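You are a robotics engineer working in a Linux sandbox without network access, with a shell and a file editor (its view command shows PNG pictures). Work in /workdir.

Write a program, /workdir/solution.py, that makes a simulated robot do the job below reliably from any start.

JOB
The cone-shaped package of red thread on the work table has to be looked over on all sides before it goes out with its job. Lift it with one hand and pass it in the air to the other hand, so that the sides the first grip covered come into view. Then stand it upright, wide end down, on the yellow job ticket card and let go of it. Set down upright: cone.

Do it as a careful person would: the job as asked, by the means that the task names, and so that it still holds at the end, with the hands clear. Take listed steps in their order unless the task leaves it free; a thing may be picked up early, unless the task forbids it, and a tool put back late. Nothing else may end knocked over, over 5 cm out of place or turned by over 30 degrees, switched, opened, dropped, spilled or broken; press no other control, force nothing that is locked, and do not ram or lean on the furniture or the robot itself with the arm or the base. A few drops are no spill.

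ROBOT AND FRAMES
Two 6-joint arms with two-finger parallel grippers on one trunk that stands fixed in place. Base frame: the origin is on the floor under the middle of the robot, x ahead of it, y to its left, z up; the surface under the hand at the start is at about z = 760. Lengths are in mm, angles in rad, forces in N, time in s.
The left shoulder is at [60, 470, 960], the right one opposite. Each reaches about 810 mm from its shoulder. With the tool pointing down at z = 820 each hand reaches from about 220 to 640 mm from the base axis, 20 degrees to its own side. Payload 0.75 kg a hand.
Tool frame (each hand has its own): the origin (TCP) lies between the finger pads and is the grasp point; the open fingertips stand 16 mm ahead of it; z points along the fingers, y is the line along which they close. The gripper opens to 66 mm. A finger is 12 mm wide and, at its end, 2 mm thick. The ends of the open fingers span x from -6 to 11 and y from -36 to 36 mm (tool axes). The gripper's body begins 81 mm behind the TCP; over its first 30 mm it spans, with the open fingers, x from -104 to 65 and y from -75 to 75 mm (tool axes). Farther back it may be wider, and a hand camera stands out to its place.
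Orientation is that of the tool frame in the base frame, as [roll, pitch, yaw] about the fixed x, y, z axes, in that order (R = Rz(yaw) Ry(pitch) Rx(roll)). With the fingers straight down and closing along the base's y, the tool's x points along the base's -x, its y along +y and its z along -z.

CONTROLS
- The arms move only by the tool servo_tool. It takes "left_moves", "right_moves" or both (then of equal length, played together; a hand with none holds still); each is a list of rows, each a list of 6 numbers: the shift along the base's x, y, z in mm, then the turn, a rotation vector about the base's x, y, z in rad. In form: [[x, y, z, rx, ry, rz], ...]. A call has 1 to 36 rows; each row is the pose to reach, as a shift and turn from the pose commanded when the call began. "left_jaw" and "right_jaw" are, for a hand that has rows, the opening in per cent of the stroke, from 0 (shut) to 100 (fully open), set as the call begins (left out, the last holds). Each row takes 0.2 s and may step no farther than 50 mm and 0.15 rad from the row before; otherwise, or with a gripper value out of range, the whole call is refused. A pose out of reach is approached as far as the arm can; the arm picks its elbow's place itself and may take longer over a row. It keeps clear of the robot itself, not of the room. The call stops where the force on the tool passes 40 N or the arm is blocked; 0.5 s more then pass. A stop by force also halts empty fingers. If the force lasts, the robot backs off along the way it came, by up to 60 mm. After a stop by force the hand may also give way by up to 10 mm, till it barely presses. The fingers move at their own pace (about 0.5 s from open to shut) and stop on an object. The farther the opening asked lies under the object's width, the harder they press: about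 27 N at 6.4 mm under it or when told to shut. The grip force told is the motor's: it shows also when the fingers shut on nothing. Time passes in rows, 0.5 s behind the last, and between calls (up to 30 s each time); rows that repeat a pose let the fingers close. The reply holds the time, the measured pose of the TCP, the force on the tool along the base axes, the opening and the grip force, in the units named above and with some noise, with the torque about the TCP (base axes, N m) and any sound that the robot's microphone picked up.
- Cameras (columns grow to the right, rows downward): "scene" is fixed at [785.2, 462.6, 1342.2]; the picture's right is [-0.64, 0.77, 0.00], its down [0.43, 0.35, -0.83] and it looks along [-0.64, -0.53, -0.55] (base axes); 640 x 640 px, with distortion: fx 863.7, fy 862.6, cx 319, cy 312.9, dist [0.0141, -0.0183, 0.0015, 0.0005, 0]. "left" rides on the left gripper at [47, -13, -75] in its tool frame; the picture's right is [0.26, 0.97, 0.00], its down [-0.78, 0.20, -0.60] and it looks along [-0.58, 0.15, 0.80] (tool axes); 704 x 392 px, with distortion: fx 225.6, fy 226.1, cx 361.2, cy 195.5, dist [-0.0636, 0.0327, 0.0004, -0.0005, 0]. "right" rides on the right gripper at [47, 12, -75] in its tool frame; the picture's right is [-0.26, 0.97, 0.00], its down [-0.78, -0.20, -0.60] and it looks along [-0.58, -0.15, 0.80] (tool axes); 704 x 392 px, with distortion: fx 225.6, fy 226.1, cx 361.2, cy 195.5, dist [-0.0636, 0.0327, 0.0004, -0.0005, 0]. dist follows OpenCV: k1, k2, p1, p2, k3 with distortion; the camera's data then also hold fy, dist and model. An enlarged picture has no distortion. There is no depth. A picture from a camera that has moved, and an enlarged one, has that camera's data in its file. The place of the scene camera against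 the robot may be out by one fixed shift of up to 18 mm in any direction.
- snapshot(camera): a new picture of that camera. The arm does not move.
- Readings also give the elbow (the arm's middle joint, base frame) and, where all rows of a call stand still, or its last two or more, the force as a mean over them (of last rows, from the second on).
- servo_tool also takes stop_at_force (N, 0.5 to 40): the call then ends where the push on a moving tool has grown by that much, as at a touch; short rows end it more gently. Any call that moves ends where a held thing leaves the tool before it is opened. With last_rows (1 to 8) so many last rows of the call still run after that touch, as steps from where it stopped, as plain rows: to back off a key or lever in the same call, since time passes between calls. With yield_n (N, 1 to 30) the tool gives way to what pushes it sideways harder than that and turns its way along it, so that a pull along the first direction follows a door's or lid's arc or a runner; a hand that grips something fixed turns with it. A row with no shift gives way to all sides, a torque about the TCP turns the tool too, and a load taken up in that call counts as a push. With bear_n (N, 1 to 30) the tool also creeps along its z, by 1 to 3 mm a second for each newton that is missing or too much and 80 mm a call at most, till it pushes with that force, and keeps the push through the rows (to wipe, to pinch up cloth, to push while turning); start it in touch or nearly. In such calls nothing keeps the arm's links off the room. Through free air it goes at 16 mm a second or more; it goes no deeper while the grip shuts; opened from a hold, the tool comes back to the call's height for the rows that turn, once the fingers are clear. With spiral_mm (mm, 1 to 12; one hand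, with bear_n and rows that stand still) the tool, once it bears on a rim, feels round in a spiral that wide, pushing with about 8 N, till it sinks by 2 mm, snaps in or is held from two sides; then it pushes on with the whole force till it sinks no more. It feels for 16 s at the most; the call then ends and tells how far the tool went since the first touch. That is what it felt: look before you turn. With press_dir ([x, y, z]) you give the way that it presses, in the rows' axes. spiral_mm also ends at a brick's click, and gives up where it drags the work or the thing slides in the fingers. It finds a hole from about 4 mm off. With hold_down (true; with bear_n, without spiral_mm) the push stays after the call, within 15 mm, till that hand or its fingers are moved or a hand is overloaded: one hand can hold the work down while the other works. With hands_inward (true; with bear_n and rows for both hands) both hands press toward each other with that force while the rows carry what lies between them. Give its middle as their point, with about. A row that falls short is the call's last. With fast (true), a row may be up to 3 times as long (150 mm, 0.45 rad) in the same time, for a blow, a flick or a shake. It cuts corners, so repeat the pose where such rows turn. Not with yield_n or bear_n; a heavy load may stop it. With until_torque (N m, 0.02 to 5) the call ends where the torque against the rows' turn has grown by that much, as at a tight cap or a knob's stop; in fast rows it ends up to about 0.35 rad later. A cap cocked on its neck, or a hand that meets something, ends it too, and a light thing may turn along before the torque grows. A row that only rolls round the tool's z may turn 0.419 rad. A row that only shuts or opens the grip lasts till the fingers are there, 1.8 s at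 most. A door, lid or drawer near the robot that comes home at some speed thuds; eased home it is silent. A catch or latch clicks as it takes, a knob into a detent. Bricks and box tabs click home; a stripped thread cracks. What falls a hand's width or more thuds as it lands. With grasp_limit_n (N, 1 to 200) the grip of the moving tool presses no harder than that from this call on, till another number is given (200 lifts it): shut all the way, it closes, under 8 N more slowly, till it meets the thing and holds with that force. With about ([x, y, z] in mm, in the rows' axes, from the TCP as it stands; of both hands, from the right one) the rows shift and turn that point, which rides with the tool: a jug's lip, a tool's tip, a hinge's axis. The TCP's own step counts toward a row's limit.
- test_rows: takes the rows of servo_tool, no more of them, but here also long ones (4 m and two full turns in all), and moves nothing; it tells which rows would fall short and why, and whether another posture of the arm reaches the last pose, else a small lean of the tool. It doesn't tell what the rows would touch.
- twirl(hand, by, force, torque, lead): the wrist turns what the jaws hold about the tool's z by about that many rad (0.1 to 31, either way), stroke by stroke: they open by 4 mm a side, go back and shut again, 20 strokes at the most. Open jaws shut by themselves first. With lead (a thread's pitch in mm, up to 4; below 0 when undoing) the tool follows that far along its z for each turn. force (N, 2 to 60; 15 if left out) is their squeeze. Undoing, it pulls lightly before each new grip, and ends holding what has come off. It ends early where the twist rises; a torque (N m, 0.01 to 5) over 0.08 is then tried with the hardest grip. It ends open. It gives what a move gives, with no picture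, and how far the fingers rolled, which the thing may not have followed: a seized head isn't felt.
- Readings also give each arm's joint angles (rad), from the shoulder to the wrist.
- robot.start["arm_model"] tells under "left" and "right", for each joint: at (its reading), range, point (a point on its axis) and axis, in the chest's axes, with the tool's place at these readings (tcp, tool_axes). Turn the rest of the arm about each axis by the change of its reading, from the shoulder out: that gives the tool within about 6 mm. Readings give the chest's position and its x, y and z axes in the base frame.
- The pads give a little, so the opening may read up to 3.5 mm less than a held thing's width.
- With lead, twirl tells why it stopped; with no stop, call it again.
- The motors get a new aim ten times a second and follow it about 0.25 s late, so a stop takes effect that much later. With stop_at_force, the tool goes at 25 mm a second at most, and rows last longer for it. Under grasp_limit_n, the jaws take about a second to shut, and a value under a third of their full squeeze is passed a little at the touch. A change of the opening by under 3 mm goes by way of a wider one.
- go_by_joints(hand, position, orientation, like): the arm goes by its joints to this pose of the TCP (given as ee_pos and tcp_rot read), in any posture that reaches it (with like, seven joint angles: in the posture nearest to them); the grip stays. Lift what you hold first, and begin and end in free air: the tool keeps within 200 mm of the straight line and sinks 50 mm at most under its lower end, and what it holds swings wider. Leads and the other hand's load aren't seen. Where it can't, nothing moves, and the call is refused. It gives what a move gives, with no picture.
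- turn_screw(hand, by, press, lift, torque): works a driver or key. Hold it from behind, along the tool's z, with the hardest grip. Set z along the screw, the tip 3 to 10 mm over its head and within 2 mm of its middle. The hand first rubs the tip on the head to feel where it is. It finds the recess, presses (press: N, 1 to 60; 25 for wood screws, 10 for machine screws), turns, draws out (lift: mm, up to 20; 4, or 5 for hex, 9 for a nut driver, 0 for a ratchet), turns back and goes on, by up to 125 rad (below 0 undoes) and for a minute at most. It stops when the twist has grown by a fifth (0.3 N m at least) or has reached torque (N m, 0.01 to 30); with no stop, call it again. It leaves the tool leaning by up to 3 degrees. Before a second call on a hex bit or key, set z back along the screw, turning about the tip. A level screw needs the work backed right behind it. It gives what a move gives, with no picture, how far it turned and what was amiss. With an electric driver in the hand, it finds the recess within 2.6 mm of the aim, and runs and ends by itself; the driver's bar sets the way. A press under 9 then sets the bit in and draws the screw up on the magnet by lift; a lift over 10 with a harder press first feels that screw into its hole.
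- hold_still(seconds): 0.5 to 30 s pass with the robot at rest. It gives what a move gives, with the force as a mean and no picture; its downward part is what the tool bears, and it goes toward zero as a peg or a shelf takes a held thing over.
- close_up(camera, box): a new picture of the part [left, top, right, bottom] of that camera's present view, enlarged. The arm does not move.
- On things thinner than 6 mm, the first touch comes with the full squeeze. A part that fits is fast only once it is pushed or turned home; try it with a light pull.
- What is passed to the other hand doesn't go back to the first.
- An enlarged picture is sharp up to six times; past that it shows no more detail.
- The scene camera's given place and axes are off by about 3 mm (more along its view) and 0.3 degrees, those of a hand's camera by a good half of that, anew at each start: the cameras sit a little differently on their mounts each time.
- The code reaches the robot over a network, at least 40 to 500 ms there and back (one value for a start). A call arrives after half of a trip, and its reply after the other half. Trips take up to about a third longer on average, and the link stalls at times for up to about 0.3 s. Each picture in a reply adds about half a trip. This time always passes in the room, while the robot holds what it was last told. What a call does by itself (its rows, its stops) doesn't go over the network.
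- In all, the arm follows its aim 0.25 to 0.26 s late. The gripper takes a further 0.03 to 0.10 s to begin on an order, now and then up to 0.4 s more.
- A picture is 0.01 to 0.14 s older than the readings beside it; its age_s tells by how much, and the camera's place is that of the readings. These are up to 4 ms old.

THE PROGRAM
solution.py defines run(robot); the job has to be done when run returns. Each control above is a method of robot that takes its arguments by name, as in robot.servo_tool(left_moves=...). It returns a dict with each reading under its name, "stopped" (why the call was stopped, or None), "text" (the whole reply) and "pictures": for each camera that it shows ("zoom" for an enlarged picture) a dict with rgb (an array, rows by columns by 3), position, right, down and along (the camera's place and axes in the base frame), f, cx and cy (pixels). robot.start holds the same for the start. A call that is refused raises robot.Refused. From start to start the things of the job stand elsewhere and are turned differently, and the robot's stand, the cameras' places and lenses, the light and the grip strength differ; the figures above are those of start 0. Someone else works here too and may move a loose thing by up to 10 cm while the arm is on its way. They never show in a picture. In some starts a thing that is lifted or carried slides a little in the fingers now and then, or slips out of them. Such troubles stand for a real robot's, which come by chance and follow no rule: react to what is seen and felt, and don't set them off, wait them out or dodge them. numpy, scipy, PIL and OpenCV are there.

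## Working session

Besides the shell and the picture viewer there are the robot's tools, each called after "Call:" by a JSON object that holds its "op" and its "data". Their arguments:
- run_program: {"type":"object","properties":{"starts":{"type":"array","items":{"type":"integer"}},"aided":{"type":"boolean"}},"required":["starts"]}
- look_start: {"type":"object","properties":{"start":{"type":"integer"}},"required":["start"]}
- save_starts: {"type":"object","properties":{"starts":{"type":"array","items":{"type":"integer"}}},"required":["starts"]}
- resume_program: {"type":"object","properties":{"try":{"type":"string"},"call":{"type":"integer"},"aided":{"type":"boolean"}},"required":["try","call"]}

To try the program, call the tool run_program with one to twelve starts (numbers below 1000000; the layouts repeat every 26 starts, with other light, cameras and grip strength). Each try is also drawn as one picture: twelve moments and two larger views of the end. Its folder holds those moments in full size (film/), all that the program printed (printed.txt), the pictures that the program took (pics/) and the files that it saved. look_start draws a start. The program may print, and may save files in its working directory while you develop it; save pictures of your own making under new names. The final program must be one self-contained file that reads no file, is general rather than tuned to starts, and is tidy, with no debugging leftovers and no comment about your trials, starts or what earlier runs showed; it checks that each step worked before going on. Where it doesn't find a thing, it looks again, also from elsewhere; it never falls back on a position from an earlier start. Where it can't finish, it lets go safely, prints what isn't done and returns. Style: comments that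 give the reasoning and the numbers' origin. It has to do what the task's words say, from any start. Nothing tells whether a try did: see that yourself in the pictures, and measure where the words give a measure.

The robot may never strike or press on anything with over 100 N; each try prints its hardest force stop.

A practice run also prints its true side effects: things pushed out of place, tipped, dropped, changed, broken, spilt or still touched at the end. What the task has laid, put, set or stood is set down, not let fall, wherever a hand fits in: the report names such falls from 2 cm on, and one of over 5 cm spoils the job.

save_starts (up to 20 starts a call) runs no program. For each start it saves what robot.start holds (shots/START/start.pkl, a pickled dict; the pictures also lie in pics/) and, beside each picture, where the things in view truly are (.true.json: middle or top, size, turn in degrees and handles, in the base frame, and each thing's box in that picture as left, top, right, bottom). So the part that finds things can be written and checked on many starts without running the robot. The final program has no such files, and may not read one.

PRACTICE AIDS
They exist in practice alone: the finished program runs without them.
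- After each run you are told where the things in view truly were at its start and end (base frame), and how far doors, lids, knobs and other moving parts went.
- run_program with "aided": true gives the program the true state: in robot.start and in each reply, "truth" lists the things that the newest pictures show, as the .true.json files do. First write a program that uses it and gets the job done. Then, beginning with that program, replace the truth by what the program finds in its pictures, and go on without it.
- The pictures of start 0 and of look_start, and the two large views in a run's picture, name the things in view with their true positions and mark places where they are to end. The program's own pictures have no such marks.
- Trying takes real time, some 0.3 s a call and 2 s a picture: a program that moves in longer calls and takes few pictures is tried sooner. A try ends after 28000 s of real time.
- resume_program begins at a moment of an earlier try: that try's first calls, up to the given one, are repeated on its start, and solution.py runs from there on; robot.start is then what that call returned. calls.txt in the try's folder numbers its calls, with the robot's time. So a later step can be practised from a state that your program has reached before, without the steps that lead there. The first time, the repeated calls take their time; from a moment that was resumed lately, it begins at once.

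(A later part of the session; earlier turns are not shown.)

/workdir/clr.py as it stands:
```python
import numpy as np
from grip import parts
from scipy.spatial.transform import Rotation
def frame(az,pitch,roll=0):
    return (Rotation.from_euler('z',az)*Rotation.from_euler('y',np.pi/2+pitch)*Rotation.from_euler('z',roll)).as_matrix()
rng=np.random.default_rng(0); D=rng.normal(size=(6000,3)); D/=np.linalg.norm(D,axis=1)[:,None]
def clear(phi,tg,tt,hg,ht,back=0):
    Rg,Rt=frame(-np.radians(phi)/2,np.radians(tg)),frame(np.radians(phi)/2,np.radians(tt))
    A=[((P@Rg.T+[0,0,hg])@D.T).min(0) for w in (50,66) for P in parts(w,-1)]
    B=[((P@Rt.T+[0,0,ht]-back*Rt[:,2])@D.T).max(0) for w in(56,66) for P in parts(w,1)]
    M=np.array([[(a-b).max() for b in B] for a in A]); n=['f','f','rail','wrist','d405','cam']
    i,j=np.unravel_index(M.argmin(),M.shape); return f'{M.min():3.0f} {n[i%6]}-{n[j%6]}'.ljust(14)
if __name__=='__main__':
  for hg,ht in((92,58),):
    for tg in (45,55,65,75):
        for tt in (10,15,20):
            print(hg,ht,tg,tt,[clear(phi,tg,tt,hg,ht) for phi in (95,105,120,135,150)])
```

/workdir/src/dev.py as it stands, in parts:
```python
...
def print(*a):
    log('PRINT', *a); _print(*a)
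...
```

```bash
cd /workdir; cat runs/009_start9/log.txt | cut -c1-200 | head -70; for s in 0 11 16 12; do echo == $s; grep -n "" runs/009_start$s/log.txt | tail -22 | grep -v near | cut -c1-200; done
```

```text
  4   6.0 r to [ 290.  -206.3  980. ] d 122 err [-1.2 -2.5 -6.6] p/r [51.  0.] sag [ 2 -8 -9 -2] w 66.1 ([403.0, 112.0, 818.0], 0)
  6  10.7 l to [359.5 165.2 957.2] d 33 err [ -2.4   2.4 -11. ] p/r [57. -0.] sag [  0 -18  -8  -4] w 66.0 ([403.0, 112.0, 818.0], 0)
  7      near [-11.8  -2.8   1.3] [1.2 2.2] 0.95 0.98
  8  13.2 l to [377.6 138.  900.7] d 58 err [-0.1 -1.6 -0.6] p/r [54.  0.] sag [  3 -21  -7   1] w 66.0 ([426.0, 170.0, 818.0], 0)
  9      near [21.6 62.8 -2.8] [1.3 2. ] 0.89 0.73
 10  16.0 l to [349.1 166.1 956.8] d 70 err [ 0.  -0.7  2.2] p/r [54.  1.] sag [  4 -19  -1  -6] w 66.0 ([426.0, 170.0, 818.0], 0)
PRINT the cone isn't where it was
 11  17.6 l to [290.  206.3 980. ] d 74 err [-0.9  1.9 -0.7] p/r [50. -0.] sag [  2 -11 -13   2] w 66.0 ([426.0, 170.0, 818.0], 0)
 14  20.5 l to [377.4 216.2 957.2] d 91 err [ 2.1  0.2 -0.7] p/r [55. -0.] sag [ -1 -18  -7   2] w 66.0 ([426.0, 170.0, 818.0], 0)
 15      near [-12.8  -3.3   1.4] [0.9 2.5] 0.95 0.89
 16  23.3 l to [397.1 192.5 900.7] d 63 err [-0.5 -1.3  0.7] p/r [55. -0.] sag [  1 -19   0 -11] w 66.0 ([426.0, 170.0, 818.0], 0)
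 17      near [ 1.8  4.5 -0.6] [1.  2.1] 0.97 0.92
 18  25.4 l to [412.5 185.  875.9] d 30 err [-0.   0.6 -2.4] p/r [54. -0.] sag [  1 -23  -7   4] w 66.0 ([426.0, 170.0, 818.0], 0)
 19      near [0.6 1.8 0.7] [0.8 2. ] 0.98 0.91
 20  27.4 l to [421.9 179.4 860.3] d 17 err [ 1.8 -0.4  1.1] p/r [54. -0.] sag [ -1 -24  -2   4] w 66.0 ([426.0, 170.0, 818.0], 0)
 21      near [-0.5  0.5  0.1] [1.1 1.9] 0.98 0.82
 22  29.7 l jaws 0 w 48.7 19.9 ([427.0, 170.0, 819.0], 0)
 23  32.1 l to [424.6 178.5 936.8] d 75 err [-1.8  0.9 -1.4] p/r [55.  0.] sag [  0 -23  -3  -7] w 48.7 ([426.0, 174.0, 892.0], 1)
 24      near [-4.2 -0.9 -0.8] [1.6 1.7] 0.98 0.81
       in hand: tcp height 99.8 off [-0.9  0.8  0.7] pitch/side [54.7  2.4]
STOPPED stopped in row 14 (left hand): the held thing left the tool; the commanded pose is now the measured one | st position: [-0.1, -0.0, 960.0];chest axes: [[1.0, 0.0, 0.0], [0.0, 1.0, 0.0], [0.0, 
 25  36.9 l to [471.8   3.  934.7] d 183 err [ 0.7 -0.9 -0.3] p/r [55.  0.] sag [  0 -23  -3  -7] w 0.0 ([465.0, 37.0, 818.0], 0)
PRINT the cone has slipped out of the left hand
 27  40.9 l to [290.  206.3 980. ] d 277 err [-1.5  0.2  6.3] p/r [49. -0.] sag [  3  -3  -3 -10] w 65.7 ([465.0, 37.0, 818.0], 0)
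 30  44.3 l to [423.8  89.3 957.2] d 181 err [ 0.2  1.3 -9.3] p/r [56.  0.] sag [  1 -17 -13   2] w 65.7 ([465.0, 37.0, 818.0], 0)
 31      near [-13.2  -2.1   0.8] [1.4 2.2] 0.94 0.96
 32  46.3 l to [412.6  92.  957.1] d 14 err [-0.8  1.1 -2.8] p/r [55. -0.] sag [  0 -20 -13  -5] w 65.7 ([465.0, 37.0, 818.0], 0)
 33      near [0.  0.1 0. ] [1.5 2.1] 0.95 0.98
 34  49.0 l to [440.6  62.1 900.3] d 68 err [ 1.9 -2.2  2.1] p/r [54.  0.] sag [  1 -23  -3  -6] w 65.7 ([465.0, 37.0, 818.0], 0)
 35      near [ 0.9  3.3 -0.1] [1.5 2.1] 0.97 0.85
 36  51.1 l to [453.3  52.7 875.8] d 29 err [-0.1  1.   1.6] p/r [54. -0.] sag [ -1 -17  -9  -2] w 65.7 ([465.0, 37.0, 818.0], 0)
 37      near [0.6 1.2 0.4] [1.3 2.1] 0.97 0.88
 38  53.2 l to [461.6  45.4 859.9] d 21 err [ 0.2  0.1 -1.9] p/r [55.  0.] sag [ -1 -22  -5  -7] w 65.7 ([465.0, 37.0, 818.0], 0)
 39      near [ 0.1  0.6 -0. ] [1.4 2. ] 0.98 0.87
 40  55.5 l jaws 0 w 49.2 20.0 ([466.0, 37.0, 819.0], 0)
 41  57.9 l to [463.7  45.4 933.5] d 75 err [ 0.3  0.1 -7.2] p/r [55.  0.] sag [ -2 -35  -4  -4] w 49.2 ([468.0, 39.0, 886.0], 1)
 42      near [-3.6 -1.7  2.3] [1.6 1.6] 0.98 0.86
       in hand: tcp height 96.7 off [-1.8  0.4  1.3] pitch/side [54.9  2.5]
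 43  60.0 l to [471.4   4.1 931.6] d 42 err [-0.7 -1.5  4.8] p/r [54. -0.] sag [  1 -29  -2  -5] w 49.2 ([475.0, -4.0, 897.0], 0)
 44      near [-3.7 -1.9  1.4] [1.8 2.1] 0.98 0.85
       in hand: tcp height 97.6 off [-2.   0.1  1.4] pitch/side [54.9  2.5]
 45  63.1 r to [392.6 -90.3 935.2] d 163 err [-3.1  3.3 -7.5] p/r [19.  0.] sag [ -7 -22  -3 -16] w 66.1 ([475.0, -5.0, 896.0], 0)
 46      near [-4.3 11.9 -6.3] [-0.5  0.6] 0.96 0.91
 47  65.8 r to [427.2 -34.6 906.5] d 67 err [ 3.2 -1.5 -1.4] p/r [15. -1.] sag [ -1 -27   1 -14] w 66.1 ([475.0, -6.0, 896.0], 0)
 48      near [ 0.3 -1.5  0.7] [0.1 0.9] 0.97 0.93
 49  67.9 r to [446.8 -13.6 899.6] d 28 err [-0.3 -0.7  0.1] p/r [15. -1.] sag [  0 -28  -4  -2] w 66.1 ([475.0, -6.0, 896.0], 0)
 50      near [ 0.8 -1.4  0.2] [0.3 1.3] 0.97 0.94
 51  70.1 r to [463.3   3.8 893. ] d 25 err [ 0.2 -0.3 -0.5] p/r [16. -1.] sag [  0 -28  -4  -4] w 66.1 ([475.0, -6.0, 896.0], 0)
 52      near [ 0.7 -0.9 -0.1] [0.8 1.4] 0.96 0.92
 53  72.4 r jaws 0 w 56.9 20.4 ([475.0, -6.0, 896.0], 0)
 54  74.2 l jaws 60 w 60.3 0.1 ([475.0, -6.0, 896.0], 0)
 55  76.3 l to [444.7  31.9 992.8] d 70 err [-0.9  0.  -1.7] p/r [55.  0.] sag [  2 -30  -6  -3] w 60.3 ([474.0, -5.0, 895.0], 0)
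 56  78.0 r jaws 0 w 56.9 19.9 ([475.0, -5.0, 894.0], 0)
 57  80.7 l to [290.  206.3 980. ] d 232 err [ 1.4 -0.9  7.1] p/r [49. -0.] sag [  1 -18   2  -5] w 66.1 ([475.0, -5.0, 894.0], 0)
 59      near [-0.3 -0.7  0.2] [0.7 1.5] 0.95 0.94
       in hand: tcp height 59.2 off [-1.1 -0.6  4.3] pitch/side [14.9 -0.4]
 60  83.9 r to [524.4 -34.9 869.2] d 74 err [-0.6 -0.  -2.5] p/r [16. -0.] sag [ -1 -29  -3 -16] w 55.3 ([532.0, -48.0, 866.0], 2)
 61  86.4 l to [425.6  77.6 949.4] d 189 err [-0.8  1.7 -3.8] p/r [49.  0.] sag [  0 -20  -5  -4] w 66.1 ([532.0, -48.0, 867.0], 2)
 62      near [ 6.5 -9.6  2.7] [ 1.  -0.5] 0.93 0.71
 63      near [-0.1  0.5  0.6] [ 0.7 -0.2] 0.97 0.75
       gauge (([-16.9,  14.7, -46.6]), ([-0.3, -2.4])) true (([-14. ,  16. , -47.5]), 2)
 64  89.8 r to [508.  -17.7 835.5] d 39 err [ 0.1  0.4 -0.6] p/r [17. -2.] sag [ -1 -33  -2  -9] w 53.3 ([514.0, -32.0, 831.0], 2)
 65      near [  4.8 -12.   -0.2] [-0.8  1.3] 0.94 0.69
 66      near [-0.1  1.   0.8] [-1.1  1.4] 0.97 0.71
       gauge (([  0.7,   0.1, -11.9]), ([-2.2, -0.7])) true (([  4. ,   0. , -12.5]), 2)
 67  93.5 r to [508.8 -17.2 814. ] d 20 err [3.1 1.  8.3] p/r [16. -1.] sag [ -1 -33  -2  -9] w 53.4 ([518.0, -31.0, 819.0], 0)
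 69      near [  3.2 -14.9  -0.4] [0.9 2.5] 0.95 0.69
 70      near [-0.   0.9  1.4] [0.5 2.7] 0.97 0.7
       gauge (([0.2, 1. , 0.4]), ([-0.6,  0.5])) true (([ 1. ,  0. , -0.5]), 0)
 71  98.1 r jaws 66 w 66.0 0.0 ([519.0, -31.0, 819.0], 0)
== 0
34: 36  45.5 r to [413.6  23.9 868.5] d 71 err [-0.4 -1.7 -2.6] p/r [16.  1.] sag [  0 -22  -9 -14] w 57.7 ([414.0, 30.0, 860.0], 4)
35: 37  47.0 l to [323.  144.  949.4] d 80 err [-0.9 -0.1 -1.9] p/r [49.  0.] sag [  1 -15  -9  -4] w 65.9 ([413.0, 30.0, 859.0], 4)
38:       gauge (([ -7.9,   0.9, -39.9]), ([-2.5,  3.3])) true (([ -5. ,  -3. , -40.5]), 4)
39: 40  49.1 r to [407.5  19.6 840.4] d 25 err [-0.2  0.5 -0.5] p/r [15.  5.] sag [ -1 -25  -7 -12] w 57.7 ([407.0, 29.0, 834.0], 0)
42:       gauge (([  0.6,  -0.7, -14.9]), ([-0.1,  0.4])) true (([  1. ,  -1. , -15.5]), 0)
43: 43  52.0 r to [407.9  19.4 816. ] d 23 err [2.7 2.6 8.8] p/r [13.  5.] sag [ -1 -25  -7 -12] w 57.7 ([411.0, 31.0, 819.0], 0)
46:       gauge (([-1.4, -1.4, -0.9]), ([-0.6,  0.2])) true (([-1. , -2. , -1.5]), 0)
47: 47  55.4 r jaws 66 w 65.8 0.1 ([411.0, 32.0, 819.0], 0)
48: 48  57.9 r to [371.2 -32.8 851.8] d 72 err [ 1.2 -0.7  2.4] p/r [12.  5.] sag [  2 -23  -8  -3] w 65.8 ([411.0, 32.0, 819.0], 0)
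49: 49  59.6 r to [354.9 -57.9 950. ] d 100 err [-0.1 -1.   3. ] p/r [12.  5.] sag [  3 -16 -13   2] w 65.8 ([411.0, 32.0, 819.0], 0)
50: 50  61.9 r to [ 290.  -206.4  980. ] d 163 err [-0.9  0.2  6.1] p/r [49.  0.] sag [  1   2 -12   0] w 65.8 ([411.0, 32.0, 819.0], 0)
53:       gauge (([-1.4, -1.5,  0.1]), ([-0.4,  0.4])) true (([-1. , -3. , -0.5]), 0)
54: 53  64.1 l to [290.  206.2 980. ] d 79 err [ 0.1 -0.3  4. ] p/r [49.  0.] sag [  1  -4 -10   0] w 65.9 ([411.0, 32.0, 819.0], 0)
55:PRINT left [-1.4 -1.5  0.1] [-0.  0.  1.]
== 11
44:       gauge (([ -2.5,  27.7, -54.9]), ([-3.8, -1.2])) true (([  1. ,  28. , -55.5]), 4)
45: 46  52.9 r to [ 490.4 -271.5  831.9] d 49 err [ 0.9  0.6 -0.5] p/r [18. -0.] sag [  1 -22  -2  -6] w 56.3 ([494.0, -285.0, 833.0], 1)
48:       gauge (([ -2.8,  -1.6, -14.6]), ([-0.7,  0.2])) true (([ -2. ,  -3. , -15.5]), 0)
49: 49  54.2 r to [ 489.2 -272.7  831.8] d 2 err [-1.1  0.  -0.8] p/r [19.  0.] sag [  0 -21  -4  -8] w 56.3 ([491.0, -286.0, 833.0], 1)
52:       gauge (([  1.3,   0.3, -14.3]), ([0.2, 0.1])) true (([  2. ,  -1. , -14.5]), 1)
53: 52  56.6 r to [ 489.4 -272.4  807.7] d 23 err [4.1 1.8 8.9] p/r [18.  0.] sag [  0 -21  -4  -8] w 56.3 ([496.0, -285.0, 819.0], 0)
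56:       gauge (([-0.5,  0. ,  0.1]), ([-0.3,  0.3])) true (([ 1. , -1. , -0.5]), 0)
57: 56  59.6 r jaws 66 w 66.2 0.2 ([496.0, -284.0, 819.0], 0)
58: 57  62.0 r to [ 433.2 -298.5  847.4] d 73 err [ 2.  -0.9  4.7] p/r [17.  0.] sag [  4  -7  -4 -13] w 66.2 ([496.0, -284.0, 819.0], 0)
59: 58  63.6 r to [ 407.9 -311.8  950. ] d 102 err [0.3 0.5 0.8] p/r [16.  0.] sag [  3 -15  -6  11] w 66.2 ([496.0, -284.0, 819.0], 0)
60: 59  66.7 r to [ 290.1 -206.3  980. ] d 160 err [-2.5 -0.1 -2.2] p/r [51. -0.] sag [ -2 -17  -6  -1] w 66.2 ([496.0, -284.0, 819.0], 0)
63:       gauge (([-0.2, -0.2, -0.1]), ([-0.6,  0.8])) true (([ 1. , -2. , -0.5]), 0)
64: 62  70.1 l to [290.1 206.3 980. ] d 325 err [0.  1.2 4.9] p/r [49.  0.] sag [-1 -6 -8 -3] w 65.9 ([496.0, -284.0, 819.0], 0)
65:PRINT left [-0.2 -0.2 -0.1] [-0.  0.  1.]
== 16
34: 36  45.0 l to [ 341.  -198.7  868.7] d 241 err [-0.3  0.8 -5.9] p/r [16.  1.] sag [  1 -30  -4  -5] w 57.8 ([343.0, -200.0, 861.0], 0)
35: 37  46.5 r to [ 233.5 -306.9  949.4] d 118 err [0.9 0.3 2.5] p/r [48. -0.] sag [ 2 -2 -9  5] w 66.0 ([343.0, -201.0, 861.0], 0)
38:       gauge (([ -2.3, -11.9, -42.4]), ([-0.5, -0.7])) true (([ -1. , -10. , -42.5]), 0)
39: 40  48.5 l to [ 338.9 -209.5  835.5] d 29 err [ 0.1  1.4 -1.4] p/r [16. -0.] sag [  0 -29 -12   1] w 57.8 ([341.0, -211.0, 833.0], 1)
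42:       gauge (([  0.1,  -1. , -14.3]), ([0.2, 0.4])) true (([  1. ,   0. , -14.5]), 1)
43: 43  51.1 l to [ 339.1 -209.1  810.8] d 23 err [ 0.9 -3.5  9.6] p/r [14. -0.] sag [  0 -29 -12   1] w 57.8 ([343.0, -215.0, 819.0], 1)
46:       gauge (([ 0. ,  0.5, -0.1]), ([0.2, 0.4])) true (([ 0. ,  0. , -0.5]), 0)
47: 47  54.1 l jaws 66 w 66.2 0.1 ([342.0, -216.0, 819.0], 0)
48: 48  56.5 l to [ 314.3 -150.1  848.2] d 73 err [ 0.6 -0.5 -1.7] p/r [15.  0.] sag [ -1 -33  -7  -5] w 66.2 ([342.0, -216.0, 819.0], 0)
49: 49  58.1 l to [ 303.5 -122.9  950. ] d 107 err [-0.2  0.2  2.9] p/r [15. -0.] sag [ -1 -27  -8  -6] w 66.2 ([342.0, -216.0, 819.0], 0)
50: 50  61.3 l to [290.  206.2 980. ] d 330 err [-0.4 -0.1  7.6] p/r [48.  0.] sag [  0  -4 -12   4] w 66.2 ([342.0, -216.0, 819.0], 0)
53:       gauge (([-0. ,  0.5,  0.3]), ([-0. ,  0.1])) true (([ 1. ,  1. , -0.5]), 0)
54: 53  63.5 r to [ 289.9 -206.5  980. ] d 120 err [-1.3  1.5 -4.3] p/r [51.  0.] sag [ -3 -15  -6   0] w 66.0 ([342.0, -216.0, 819.0], 0)
55:PRINT left [-0.   0.5  0.3] [-0.  0.  1.]
== 12
40:       gauge (([ -6.2,   9.3, -42.2]), ([0.6, 0.9])) true (([ -6. ,   6. , -43.5]), 1)
41: 42  59.1 r to [ 356.1 -120.2  842.8] d 29 err [0.8 2.1 0.3] p/r [14. -0.] sag [  1 -22   1 -14] w 57.7 ([376.0, -126.0, 835.0], 0)
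44:       gauge (([ -1.9,  -2.5, -15.6]), ([-0.4,  0.4])) true (([ -1. ,  -4. , -16.5]), 0)
45: 45  61.4 r to [ 355.4 -120.9  842.5] d 3 err [-0.5 -0.7 -0.3] p/r [14.  0.] sag [  1 -24  -2  -7] w 57.7 ([373.0, -129.0, 834.0], 0)
48:       gauge (([  0.9,   1.3, -14.2]), ([-0.2,  0.3])) true (([  2. ,   0. , -15.5]), 0)
49: 48  64.7 r to [ 355.8 -120.3  819. ] d 23 err [1.7 2.2 8.1] p/r [13.  0.] sag [  1 -24  -2  -7] w 57.7 ([376.0, -125.0, 819.0], 0)
52:       gauge (([ 0.1, -1.1,  0.7]), ([-0.3,  0. ])) true (([ 1. , -3. , -0.5]), 0)
53: 52  68.8 r jaws 66 w 66.0 0.0 ([377.0, -125.0, 819.0], 0)
54: 53  71.3 r to [ 313.8 -169.9  853.4] d 72 err [1.3 0.9 4.4] p/r [12.  1.] sag [  2  -7  -1 -19] w 66.0 ([377.0, -125.0, 819.0], 0)
55: 54  73.1 r to [ 295.7 -191.9  950. ] d 96 err [-0.9 -0.6  1.9] p/r [11.  0.] sag [ 1 -6 -7 -1] w 66.0 ([377.0, -125.0, 819.0], 0)
56: 55  75.5 r to [ 290.2 -206.1  980. ] d 31 err [ 1.1 -0.7 -3.1] p/r [50. -0.] sag [  5 -14  -9   4] w 66.0 ([377.0, -125.0, 819.0], 0)
59:       gauge (([-0.1, -0.8,  1. ]), ([-0.1, -0. ])) true (([ 1. , -3. , -0.5]), 0)
60: 58  79.0 l to [290.1 206.4 980. ] d 205 err [-0.2  0.8  3.2] p/r [49.  0.] sag [ -1  -8 -10   1] w 66.3 ([377.0, -125.0, 819.0], 0)
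61:PRINT left [-0.1 -0.8  1. ] [-0. -0.  1.]
```

View /workdir/runs/009_start9/film.png

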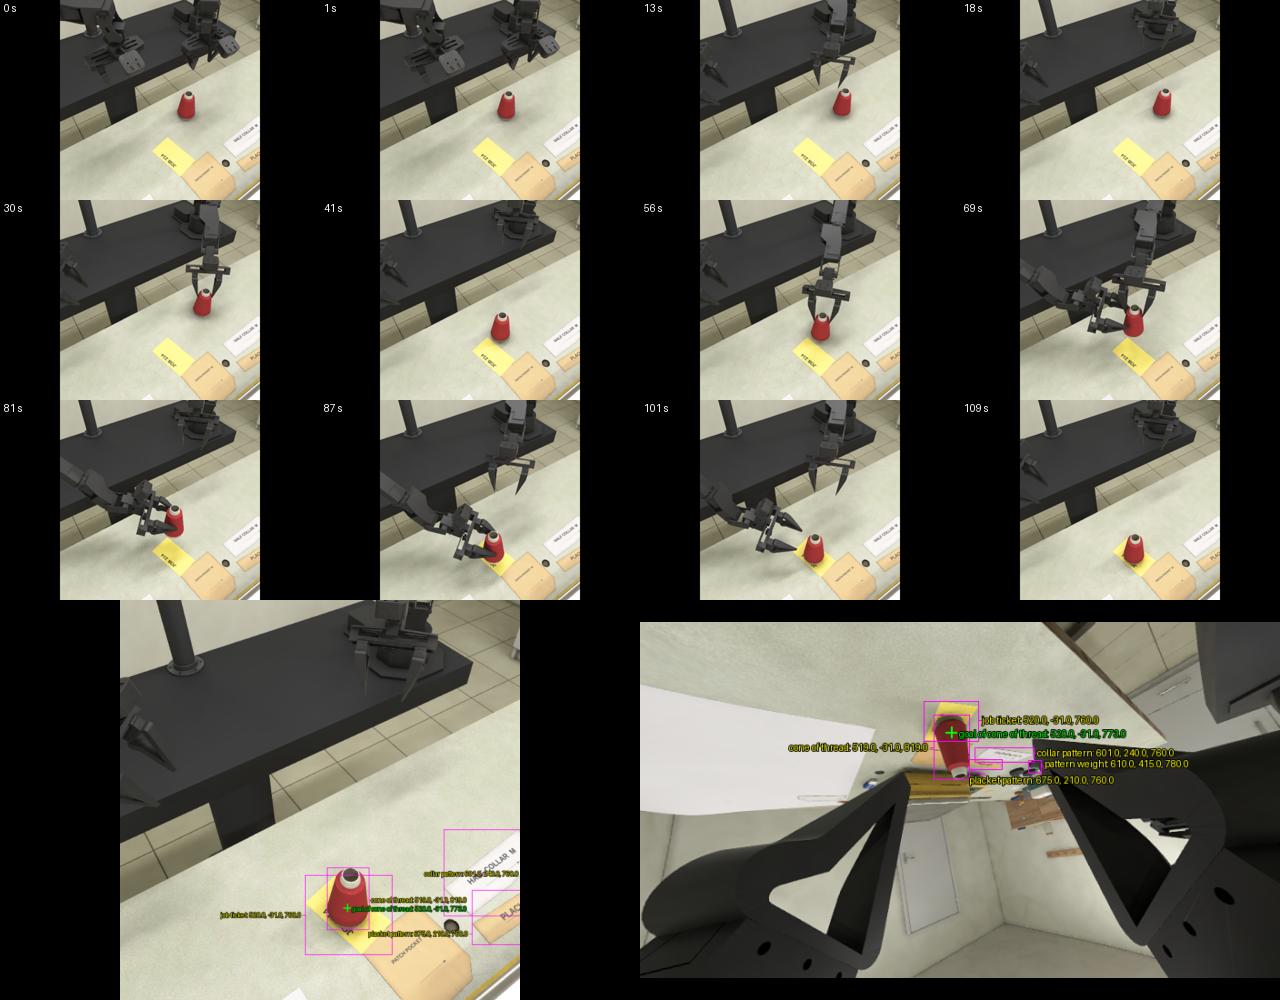

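```bash
cd /workdir; python3 -c "
import pickle,numpy as np
s=pickle.load(open('shots/0/start.pkl','rb'))
m=s['arm_model']['left']
for k,v in m.items(): print(k,v)
p=np.array(m['point']); print(np.linalg.norm(np.diff([*p[[1,3,5]],m['tcp']],axis=0),axis=1))
print(s['arm_model']['right']['range'])
"; cat grip.py; cat clr2.py | head -60; for s in 0 1 2 3 4 5 7 8 11 12 16; do echo == $s; grep "in hand" runs/009_start$s/log.txt; grep "jaws 0" runs/009_start$s/log.txt | cut -c1-40; done
```

```text
at [0.49899, 0.04817, 0.0, 1.701, 0.00017, 1.40412, 0.49742]
range [[-3.05433, 3.05433], [-1.81514, 1.22173], [0.0, 0.0], [0.03491, 3.10669], [-3.05433, 3.05433], [-1.8326, 2.19911], [-3.05433, 3.05433]]
point [[60.0, 470.0, -48.0], [60.0, 470.0, 0.0], [60.0, 470.0, 0.0], [124.9, 434.6, 296.8], [297.7, 340.4, 261.3], [384.2, 293.4, 243.5], [383.1, 293.9, 138.8]]
axis [[0.0, 0.0, -1.0], [0.4785, 0.8781, 0.0], [0.0, 0.0, 0.0], [0.4785, 0.8781, 0.0], [-0.8641, 0.4709, 0.1775], [0.4785, 0.8781, -0.0001], [0.0104, -0.0055, 0.9999]]
slides [False, False, False, False, False, False, False]
tcp [382.2, 294.5, 43.8]
tool_axes [[-1.0, 0.0007, 0.0096], [0.0007, 1.0, 0.0055], [-0.0096, 0.0055, -0.9999]]
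[305.86828865 300.02469898 199.71304414]
[[-3.05433, 3.05433], [-1.81514, 1.22173], [0.0, 0.0], [0.03491, 3.10669], [-3.05433, 3.05433], [-1.8326, 2.19911], [-3.05433, 3.05433]]
import numpy as np
def box(x,y,z): return np.array([[a,b,c] for a in x for b in y for c in z],float)
def parts(width,side):
    P=[]
    for s in(1,-1):
        w=width/2
        P.append(np.array([[x,s*(w+y),z] for x,y,z in [(-3,0,16),(9,0,16),(-3,2,16),(9,2,16),(-29,0,-58),(29,0,-58),(-29,17,-52),(29,17,-52),(-22,0,-74),(22,0,-74),(-22,19,-74),(22,19,-74)]]))
    P.append(box((-22,32),(-75,75),(-102,-76)))
    P.append(box((-24,24),(-22,22),(-200,-98)))
    c,s=np.cos(.436),np.sin(.436)
    b=box((-21,21),(-21,21),(-23,0)); P.append(np.c_[-82.5+c*b[:,0]+s*b[:,2]-3,b[:,1],-104.6-s*b[:,0]+c*b[:,2]])
    P.append(box((40,65),(side*13-13,side*13+13),(-98,-74)))
    return P
from clr import *
def clear2(phi,tg,tt,hg,ht,ag=10,at=6,wg=(49,58),wt=(57,66),raw=False):
    Rg,Rt=frame(-np.radians(phi)/2,np.radians(tg)),frame(np.radians(phi)/2,np.radians(tt))
    A=[(((P-[3,0,ag])@Rg.T+[0,0,hg])@D.T).min(0) for w in wg for P in parts(w,-1)]
    B=[(((P-[3,0,at])@Rt.T+[0,0,ht])@D.T).max(0) for w in wt for P in parts(w,1)]
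    M=np.array([[(a-b).max() for b in B] for a in A]); n=['f','f','rail','wrist','d405','cam']
    f=np.array([n[i%6]=='f' for i in range(12)]); ff=np.outer(f,f)
    return (M[ff].min(),M[~ff].min()) if raw else f'{M[ff].min():3.0f}/{M[~ff].min():3.0f}'
if __name__=='__main__':
  for hg,ht in((86,56),(90,54)):
    for tg in (45,55,65,75):
        print(hg,ht,tg,' | '.join(f'tt{tt} '+' '.join(clear2(phi,tg,tt,hg,ht) for phi in (85,95,105,120)) for tt in (8,15,20)))
== 0
       in hand: tcp height 97.9 off [-2.1  1.8  1.5] pitch/side [55.   0.3]
       in hand: tcp height 99.8 off [-0.8  1.3  0.6] pitch/side [56.  -0.4]
       in hand: tcp height 58.5 off [-1.2 -1.2  4.6] pitch/side [14.8  1. ]
 14  17.4 l jaws 0 w 49.0 26.8 ([457.0, 
 29  34.8 r jaws 0 w 57.7 26.5 ([467.0, 
 32  40.5 r jaws 0 w 57.7 26.9 ([469.0, 
== 1
       in hand: tcp height 100.0 off [-3.5  2.7  2.5] pitch/side [55.2  1.2]
       in hand: tcp height 100.2 off [-3.5  3.   2.5] pitch/side [55.   1.3]
       in hand: tcp height 59.9 off [-0.8 -0.1  2.9] pitch/side [14.5  0.6]
 18  22.9 l jaws 0 w 48.7 33.3 ([519.0, 
 31  37.9 r jaws 0 w 57.6 32.5 ([467.0, 
 34  43.0 r jaws 0 w 57.6 32.6 ([468.0, 
== 2
       in hand: tcp height 98.2 off [-2.  4.  2.] pitch/side [55.2  6.9]
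       in hand: tcp height 98.6 off [-1.9  3.9  1.9] pitch/side [54.8  6.9]
       in hand: tcp height 58.4 off [-1.7  1.   6.1] pitch/side [15.4 -0.2]
 16  21.7 l jaws 0 w 49.7 25.3 ([536.0, 
 35  45.4 r jaws 0 w 57.9 25.6 ([474.0, 
 38  51.0 r jaws 0 w 57.9 24.5 ([474.0, 
== 3
       in hand: tcp height 99.4 off [-2.5 -1.   1.8] pitch/side [54.7  1.7]
       in hand: tcp height 102.0 off [-4.2 -1.4  3.2] pitch/side [52.8  0.9]
       in hand: tcp height 60.7 off [-1.   0.2  3.9] pitch/side [15.1 -0.1]
 14  16.8 l jaws 0 w 48.8 33.0 ([391.0, 
 35  35.8 r jaws 0 w 55.6 32.8 ([472.0, 
 38  40.7 r jaws 0 w 55.6 33.1 ([470.0, 
== 4
       in hand: tcp height 99.1 off [-1.6 -0.2  1.1] pitch/side [55.2  0.8]
       in hand: tcp height 99.6 off [-1.5 -0.1  1.1] pitch/side [55.   0.9]
       in hand: tcp height 59.5 off [-1.2  0.1  4.7] pitch/side [14.8 -1. ]
 18  20.2 l jaws 0 w 49.1 32.7 ([382.0, 
 33  37.4 r jaws 0 w 58.0 33.0 ([459.0, 
 36  42.6 r jaws 0 w 58.0 33.0 ([459.0, 
== 5
       in hand: tcp height 98.5 off [-1.1  0.7  0.7] pitch/side [54.8 -1.3]
       in hand: tcp height 99.0 off [-1.1  1.   0.8] pitch/side [54.5 -1.2]
       in hand: tcp height 60.0 off [-1.2 -0.5  4.3] pitch/side [15.   0.3]
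 14  22.7 l jaws 0 w 49.1 30.8 ([392.0, 
 31  48.0 r jaws 0 w 57.3 30.9 ([467.0, 
 34  54.2 r jaws 0 w 57.3 30.5 ([467.0, 
== 7
       in hand: tcp height 97.4 off [-2.1 -0.9  1.5] pitch/side [55.1 -0.5]
       in hand: tcp height 97.6 off [-2.6 -0.7  1.8] pitch/side [54.8 -0.4]
       in hand: tcp height 57.0 off [-1.1  0.4  4. ] pitch/side [15.6 -0.9]
 16  19.3 l jaws 0 w 49.9 33.3 ([586.0, 
 31  37.3 r jaws 0 w 58.5 33.1 ([471.0, 
 34  42.5 r jaws 0 w 58.5 33.0 ([471.0, 
== 8
       in hand: tcp height 100.2 off [-2.6 -0.9  1.9] pitch/side [54.8 -1.8]
       in hand: tcp height 100.3 off [-2.6 -0.8  1.9] pitch/side [54.6 -1.8]
       in hand: tcp height 59.4 off [-1.   0.5  3.8] pitch/side [15. -0.]
 16  21.4 l jaws 0 w 49.5 32.7 ([453.0, 
 31  40.3 r jaws 0 w 57.5 33.2 ([471.0, 
 34  45.8 r jaws 0 w 57.5 33.3 ([471.0, 
== 11
       in hand: tcp height 106.1 off [-7.4  0.6  6. ] pitch/side [51.   0.2]
       in hand: tcp height 106.6 off [-7.   0.8  5.7] pitch/side [51.   0.3]
       in hand: tcp height 57.8 off [-1.1 -0.7  4.2] pitch/side [15.2 -0.5]
 18  19.6 l jaws 0 w 48.5 25.1 ([398.0, 
 35  35.2 r jaws 0 w 58.0 24.8 ([475.0, 
 38  40.1 r jaws 0 w 58.0 25.1 ([475.0, 
== 12
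       in hand: tcp height 99.2 off [-1.3  1.3  0.9] pitch/side [55.   0.4]
       in hand: tcp height 104.4 off [-1.2  1.3  0.9] pitch/side [54.7  0.3]
       in hand: tcp height 60.4 off [-1.   0.3  3.7] pitch/side [15.  -0.5]
 16  21.2 l jaws 0 w 48.8 22.9 ([486.0, 
 31  41.0 r jaws 0 w 57.7 22.6 ([473.0, 
 34  47.0 r jaws 0 w 57.7 23.4 ([473.0, 
== 16
       in hand: tcp height 98.5 off [-2.3  0.9  1.7] pitch/side [55.1  0.9]
       in hand: tcp height 98.7 off [-2.6  1.4  1.8] pitch/side [55.   0.8]
       in hand: tcp height 58.7 off [-1.4 -0.2  5.4] pitch/side [15.   0.7]
 14  16.0 r jaws 0 w 48.5 28.3 ([467.0, 
 29  32.9 l jaws 0 w 57.9 27.5 ([471.0, 
 32  38.1 l jaws 0 w 57.9 28.4 ([471.0, 
```

Call:
{"op": "run_program", "data": {"starts": [6,13,14,15,17,18,19,20,21,22,23,24], "aided": true}}

```text
start 6: the program ran to its end; ended at 70 s after 53 calls; force stops 0; side effects: none; picture: runs/010_start6/film.png
truly, at the start (base frame, mm): cone of thread middle [415.0, 68.0, 818.0], turned 34.0 degrees; job ticket middle [446.0, -45.0, 760.0], turned 179.0 degrees; collar pattern middle [601.0, 190.0, 760.0], turned 91.0 degrees; pattern weight middle [610.0, 365.0, 780.0], turned 170.0 degrees; placket pattern middle [675.0, 160.0, 760.0], turned 87.0 degrees; patch pocket pattern middle [645.0, -35.0, 760.0], turned 94.0 degrees; pattern weight middle [695.0, 350.0, 780.0], turned 90.0 degrees; tare key middle [788.0, 169.0, 815.0], slid to -0.0 (shut 0.0, open 2.0)
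truly, at the end (base frame, mm): cone of thread middle [446.0, -41.0, 819.0], turned 33.0 degrees; job ticket middle [448.0, -43.0, 760.0], turned 179.0 degrees; collar pattern middle [601.0, 190.0, 760.0], turned 91.0 degrees; pattern weight middle [610.0, 365.0, 780.0], turned 170.0 degrees; placket pattern middle [675.0, 160.0, 760.0], turned 87.0 degrees
truly, parts that move: tare key slides from 0 (shut) to 2 (open) mm: -0 at the start, -0 to -0 on the way, -0 at the end; scale power key slides from 0 (shut) to 2 (open) mm: -0 at the start, -0 to -0 on the way, -0 at the end
left [-0.   0.   1.9] [-0.  0.  1.]

start 13: the program ran to its end; ended at 66 s after 64 calls; force stops 0; side effects: none; picture: runs/010_start13/film.png
truly, at the start (base frame, mm): cone of thread middle [495.0, 160.0, 818.0], turned 112.0 degrees; job ticket middle [460.0, -116.0, 760.0], turned -117.0 degrees; collar pattern middle [601.0, 240.0, 760.0], turned 91.0 degrees; patch pocket pattern middle [645.0, 15.0, 760.0], turned 94.0 degrees
truly, at the end (base frame, mm): cone of thread middle [462.0, -110.0, 819.0], turned 92.0 degrees; job ticket middle [463.0, -113.0, 760.0], turned -117.0 degrees; collar pattern middle [601.0, 240.0, 760.0], turned 91.0 degrees; pattern weight middle [610.0, 415.0, 780.0], turned 170.0 degrees; placket pattern middle [675.0, 210.0, 760.0], turned 87.0 degrees
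truly, parts that move: tare key slides from 0 (shut) to 2 (open) mm: -0 at the start, -0 to -0 on the way, -0 at the end
left [-0.4 -2.   0.7] [-0.  0.  1.]

start 14: the program ran to its end; ended at 71 s after 53 calls; force stops 0; side effects: none; picture: runs/010_start14/film.png
truly, at the start (base frame, mm): cone of thread middle [447.0, 102.0, 818.0], turned -113.0 degrees; job ticket middle [475.0, -92.0, 760.0], turned -85.0 degrees
truly, at the end (base frame, mm): cone of thread middle [476.0, -88.0, 819.0], turned -125.0 degrees; job ticket middle [477.0, -90.0, 760.0], turned -85.0 degrees; collar pattern middle [651.0, 290.0, 760.0], turned 91.0 degrees
truly, parts that move: tare key slides from 0 (shut) to 2 (open) mm: -0 at the start, -0 to -0 on the way, -0 at the end
left [-0.8 -0.9  0.8] [-0.  0.  1.]

start 15: the program ran to its end; ended at 78 s after 62 calls; force stops 0; side effects: none; picture: runs/010_start15/film.png
truly, at the start (base frame, mm): cone of thread middle [446.0, 189.0, 818.0], turned -146.0 degrees; job ticket middle [503.0, -18.0, 760.0], turned 119.0 degrees; collar pattern middle [601.0, 240.0, 760.0], turned 91.0 degrees; pattern weight middle [610.0, 415.0, 780.0], turned 170.0 degrees; placket pattern middle [675.0, 210.0, 760.0], turned 87.0 degrees; pattern weight middle [605.0, 500.0, 780.0], turned -150.0 degrees; pattern weight middle [695.0, 400.0, 780.0], turned 90.0 degrees; patch pocket pattern middle [645.0, 15.0, 760.0], turned 94.0 degrees; pattern weight middle [690.0, 480.0, 780.0], turned 130.0 degrees; tare key middle [788.0, 219.0, 815.0], slid to -0.0 (shut 0.0, open 2.0)
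truly, at the end (base frame, mm): cone of thread middle [502.0, -14.0, 819.0], turned -161.0 degrees; job ticket middle [504.0, -17.0, 760.0], turned 119.0 degrees; collar pattern middle [601.0, 240.0, 760.0], turned 91.0 degrees
truly, parts that move: tare key slides from 0 (shut) to 2 (open) mm: -0 at the start, -0 to -0 on the way, -0 at the end; scale power key slides from 0 (shut) to 2 (open) mm: -0 at the start, -0 to -0 on the way, -0 at the end
left [ 0.5 -1.4  1.7] [ 0. -0.  1.]

start 17: the program ran to its end; ended at 119 s after 70 calls; force stops 0; side effects: none; picture: runs/010_start17/film.png
truly, at the start (base frame, mm): cone of thread middle [612.0, 246.0, 818.0], turned 162.0 degrees; job ticket middle [546.0, -184.0, 760.0], turned 118.0 degrees; pencil middle [720.0, 657.0, 845.0], turned 90.0 degrees
truly, at the end (base frame, mm): cone of thread middle [546.0, -181.0, 819.0], turned 113.0 degrees; job ticket middle [548.0, -183.0, 760.0], turned 118.0 degrees
truly, parts that move: tare key slides from 0 (shut) to 2 (open) mm: -0 at the start, -0 to -0 on the way, -0 at the end; scale power key slides from 0 (shut) to 2 (open) mm: -0 at the start, -0 to -0 on the way, -0 at the end
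the cone has slipped out of the left hand
left [-0.1 -0.1  1.7] [ 0. -0.  1.]

start 18: the program ran to its end; ended at 88 s after 69 calls; force stops 0; side effects: none; picture: runs/010_start18/film.png
truly, at the start (base frame, mm): cone of thread middle [419.0, 109.0, 818.0], turned -5.0 degrees; job ticket middle [513.0, -92.0, 760.0], turned -88.0 degrees; collar pattern middle [601.0, 290.0, 760.0], turned 91.0 degrees; patch pocket pattern middle [645.0, 65.0, 760.0], turned 94.0 degrees; placket pattern middle [675.0, 260.0, 760.0], turned 87.0 degrees; pattern weight middle [610.0, 465.0, 780.0], turned 170.0 degrees; tare key middle [788.0, 270.0, 815.0], slid to -0.0 (shut 0.0, open 2.0)
truly, at the end (base frame, mm): cone of thread middle [514.0, -84.0, 819.0], turned -26.0 degrees; job ticket middle [514.0, -89.0, 760.0], turned -88.0 degrees; collar pattern middle [601.0, 290.0, 760.0], turned 91.0 degrees; patch pocket pattern middle [645.0, 65.0, 760.0], turned 94.0 degrees
truly, parts that move: tare key slides from 0 (shut) to 2 (open) mm: -0 at the start, -0 to -0 on the way, -0 at the end; scale power key slides from 0 (shut) to 2 (open) mm: -0 at the start, -0 to -0 on the way, -0 at the end
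the cone isn't where it was
left [-1.  -3.4  2. ] [ 0. -0.  1.]

start 19: the program ran to its end; ended at 67 s after 61 calls; force stops 0; side effects: none; picture: runs/010_start19/film.png
truly, at the start (base frame, mm): cone of thread middle [466.0, 127.0, 818.0], turned 22.0 degrees; job ticket middle [550.0, -173.0, 760.0], turned 107.0 degrees; patch pocket pattern middle [695.0, -35.0, 760.0], turned 94.0 degrees
truly, at the end (base frame, mm): cone of thread middle [550.0, -170.0, 819.0], turned -1.0 degrees; job ticket middle [551.0, -172.0, 760.0], turned 107.0 degrees; collar pattern middle [651.0, 190.0, 760.0], turned 91.0 degrees
truly, parts that move: tare key slides from 0 (shut) to 2 (open) mm: -0 at the start, -0 to -0 on the way, -0 at the end
left [-0.4 -0.6  1.1] [-0. -0.  1.]

start 20: the program ran to its end; ended at 72 s after 63 calls; force stops 0; side effects: none; picture: runs/010_start20/film.png
truly, at the start (base frame, mm): cone of thread middle [445.0, 98.0, 818.0], turned 31.0 degrees; job ticket middle [550.0, -14.0, 760.0], turned -172.0 degrees; collar pattern middle [651.0, 240.0, 760.0], turned 91.0 degrees; pattern weight middle [660.0, 415.0, 780.0], turned 170.0 degrees
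truly, at the end (base frame, mm): cone of thread middle [551.0, -12.0, 819.0], turned 21.0 degrees; job ticket middle [552.0, -12.0, 760.0], turned -172.0 degrees; collar pattern middle [651.0, 240.0, 760.0], turned 91.0 degrees
truly, parts that move: tare key slides from 0 (shut) to 2 (open) mm: -0 at the start, -0 to -0 on the way, -0 at the end; scale power key slides from 0 (shut) to 2 (open) mm: -0 at the start, -0 to -0 on the way, -0 at the end
the cone isn't where it was
left [0.1 0.6 0.5] [-0.  0.  1.]

start 21: the program ran to its end; ended at 108 s after 103 calls; force stops 0; side effects: none; picture: runs/010_start21/film.png
truly, at the start (base frame, mm): cone of thread middle [440.0, 191.0, 818.0], turned 66.0 degrees; job ticket middle [478.0, -159.0, 760.0], turned 99.0 degrees; patch pocket pattern middle [645.0, 15.0, 760.0], turned 94.0 degrees
truly, at the end (base frame, mm): cone of thread middle [480.0, -156.0, 819.0], turned 33.0 degrees; job ticket middle [480.0, -158.0, 760.0], turned 99.0 degrees; collar pattern middle [601.0, 240.0, 760.0], turned 91.0 degrees; pattern weight middle [610.0, 415.0, 780.0], turned 170.0 degrees; placket pattern middle [675.0, 210.0, 760.0], turned 87.0 degrees
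truly, parts that move: tare key slides from 0 (shut) to 2 (open) mm: -0 at the start, -0 to -0 on the way, -0 at the end; scale power key slides from 0 (shut) to 2 (open) mm: -0 at the start, -0 to -0 on the way, -0 at the end
the cone isn't where it was
the cone has slipped out of the left hand
left [-1.4 -0.   1.2] [-0. -0.  1.]

start 22: the program ran to its end; ended at 69 s after 58 calls; force stops 0; side effects: none; picture: runs/010_start22/film.png
truly, at the start (base frame, mm): cone of thread middle [430.0, 37.0, 818.0], turned -54.0 degrees; job ticket middle [567.0, -156.0, 760.0], turned -174.0 degrees; collar pattern middle [601.0, 190.0, 760.0], turned 91.0 degrees; placket pattern middle [675.0, 160.0, 760.0], turned 87.0 degrees; patch pocket pattern middle [645.0, -35.0, 760.0], turned 94.0 degrees
truly, at the end (base frame, mm): cone of thread middle [568.0, -150.0, 819.0], turned -71.0 degrees; job ticket middle [570.0, -153.0, 760.0], turned -174.0 degrees; collar pattern middle [601.0, 190.0, 760.0], turned 91.0 degrees; pattern weight middle [610.0, 365.0, 780.0], turned 170.0 degrees; placket pattern middle [675.0, 160.0, 760.0], turned 87.0 degrees
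truly, parts that move: tare key slides from 0 (shut) to 2 (open) mm: -0 at the start, -0 to -0 on the way, -0 at the end; scale power key slides from 0 (shut) to 2 (open) mm: -0 at the start, -0 to -0 on the way, -0 at the end
left [ 0.6 -0.5  1.9] [ 0. -0.  1.]

start 23: the program ran to its end; ended at 74 s after 53 calls; force stops 0; side effects: none; picture: runs/010_start23/film.png
truly, at the start (base frame, mm): cone of thread middle [412.0, 145.0, 818.0], turned -121.0 degrees; job ticket middle [450.0, 7.0, 760.0], turned 151.0 degrees; collar pattern middle [601.0, 240.0, 760.0], turned 91.0 degrees; patch pocket pattern middle [645.0, 15.0, 760.0], turned 94.0 degrees; pattern weight middle [610.0, 415.0, 780.0], turned 170.0 degrees; placket pattern middle [675.0, 210.0, 760.0], turned 87.0 degrees; pattern weight middle [695.0, 400.0, 780.0], turned 90.0 degrees
truly, at the end (base frame, mm): cone of thread middle [451.0, 9.0, 819.0], turned -124.0 degrees; job ticket middle [451.0, 9.0, 760.0], turned 151.0 degrees; collar pattern middle [601.0, 240.0, 760.0], turned 91.0 degrees; pattern weight middle [610.0, 415.0, 780.0], turned 170.0 degrees; placket pattern middle [675.0, 210.0, 760.0], turned 87.0 degrees
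truly, parts that move: tare key slides from 0 (shut) to 2 (open) mm: -0 at the start, -0 to -0 on the way, -0 at the end; scale power key slides from 0 (shut) to 2 (open) mm: -0 at the start, -0 to -0 on the way, -0 at the end
left [0.1 0.6 0.8] [0. 0. 1.]

start 24: the program ran to its end; ended at 79 s after 77 calls; force stops 0; side effects: none; picture: runs/010_start24/film.png
truly, at the start (base frame, mm): cone of thread middle [429.0, 191.0, 818.0], turned -82.0 degrees; job ticket middle [421.0, -169.0, 760.0], turned -88.0 degrees; collar pattern middle [601.0, 240.0, 760.0], turned 91.0 degrees; patch pocket pattern middle [645.0, 15.0, 760.0], turned 94.0 degrees; placket pattern middle [675.0, 210.0, 760.0], turned 87.0 degrees
truly, at the end (base frame, mm): cone of thread middle [424.0, -166.0, 819.0], turned -106.0 degrees; job ticket middle [424.0, -167.0, 760.0], turned -88.0 degrees; collar pattern middle [601.0, 240.0, 760.0], turned 91.0 degrees; pattern weight middle [610.0, 415.0, 780.0], turned 170.0 degrees
truly, parts that move: tare key slides from 0 (shut) to 2 (open) mm: -0 at the start, -0 to -0 on the way, -0 at the end
the cone isn't where it was
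left [-1.8 -0.1  1.1] [-0.  0.  1.]
```

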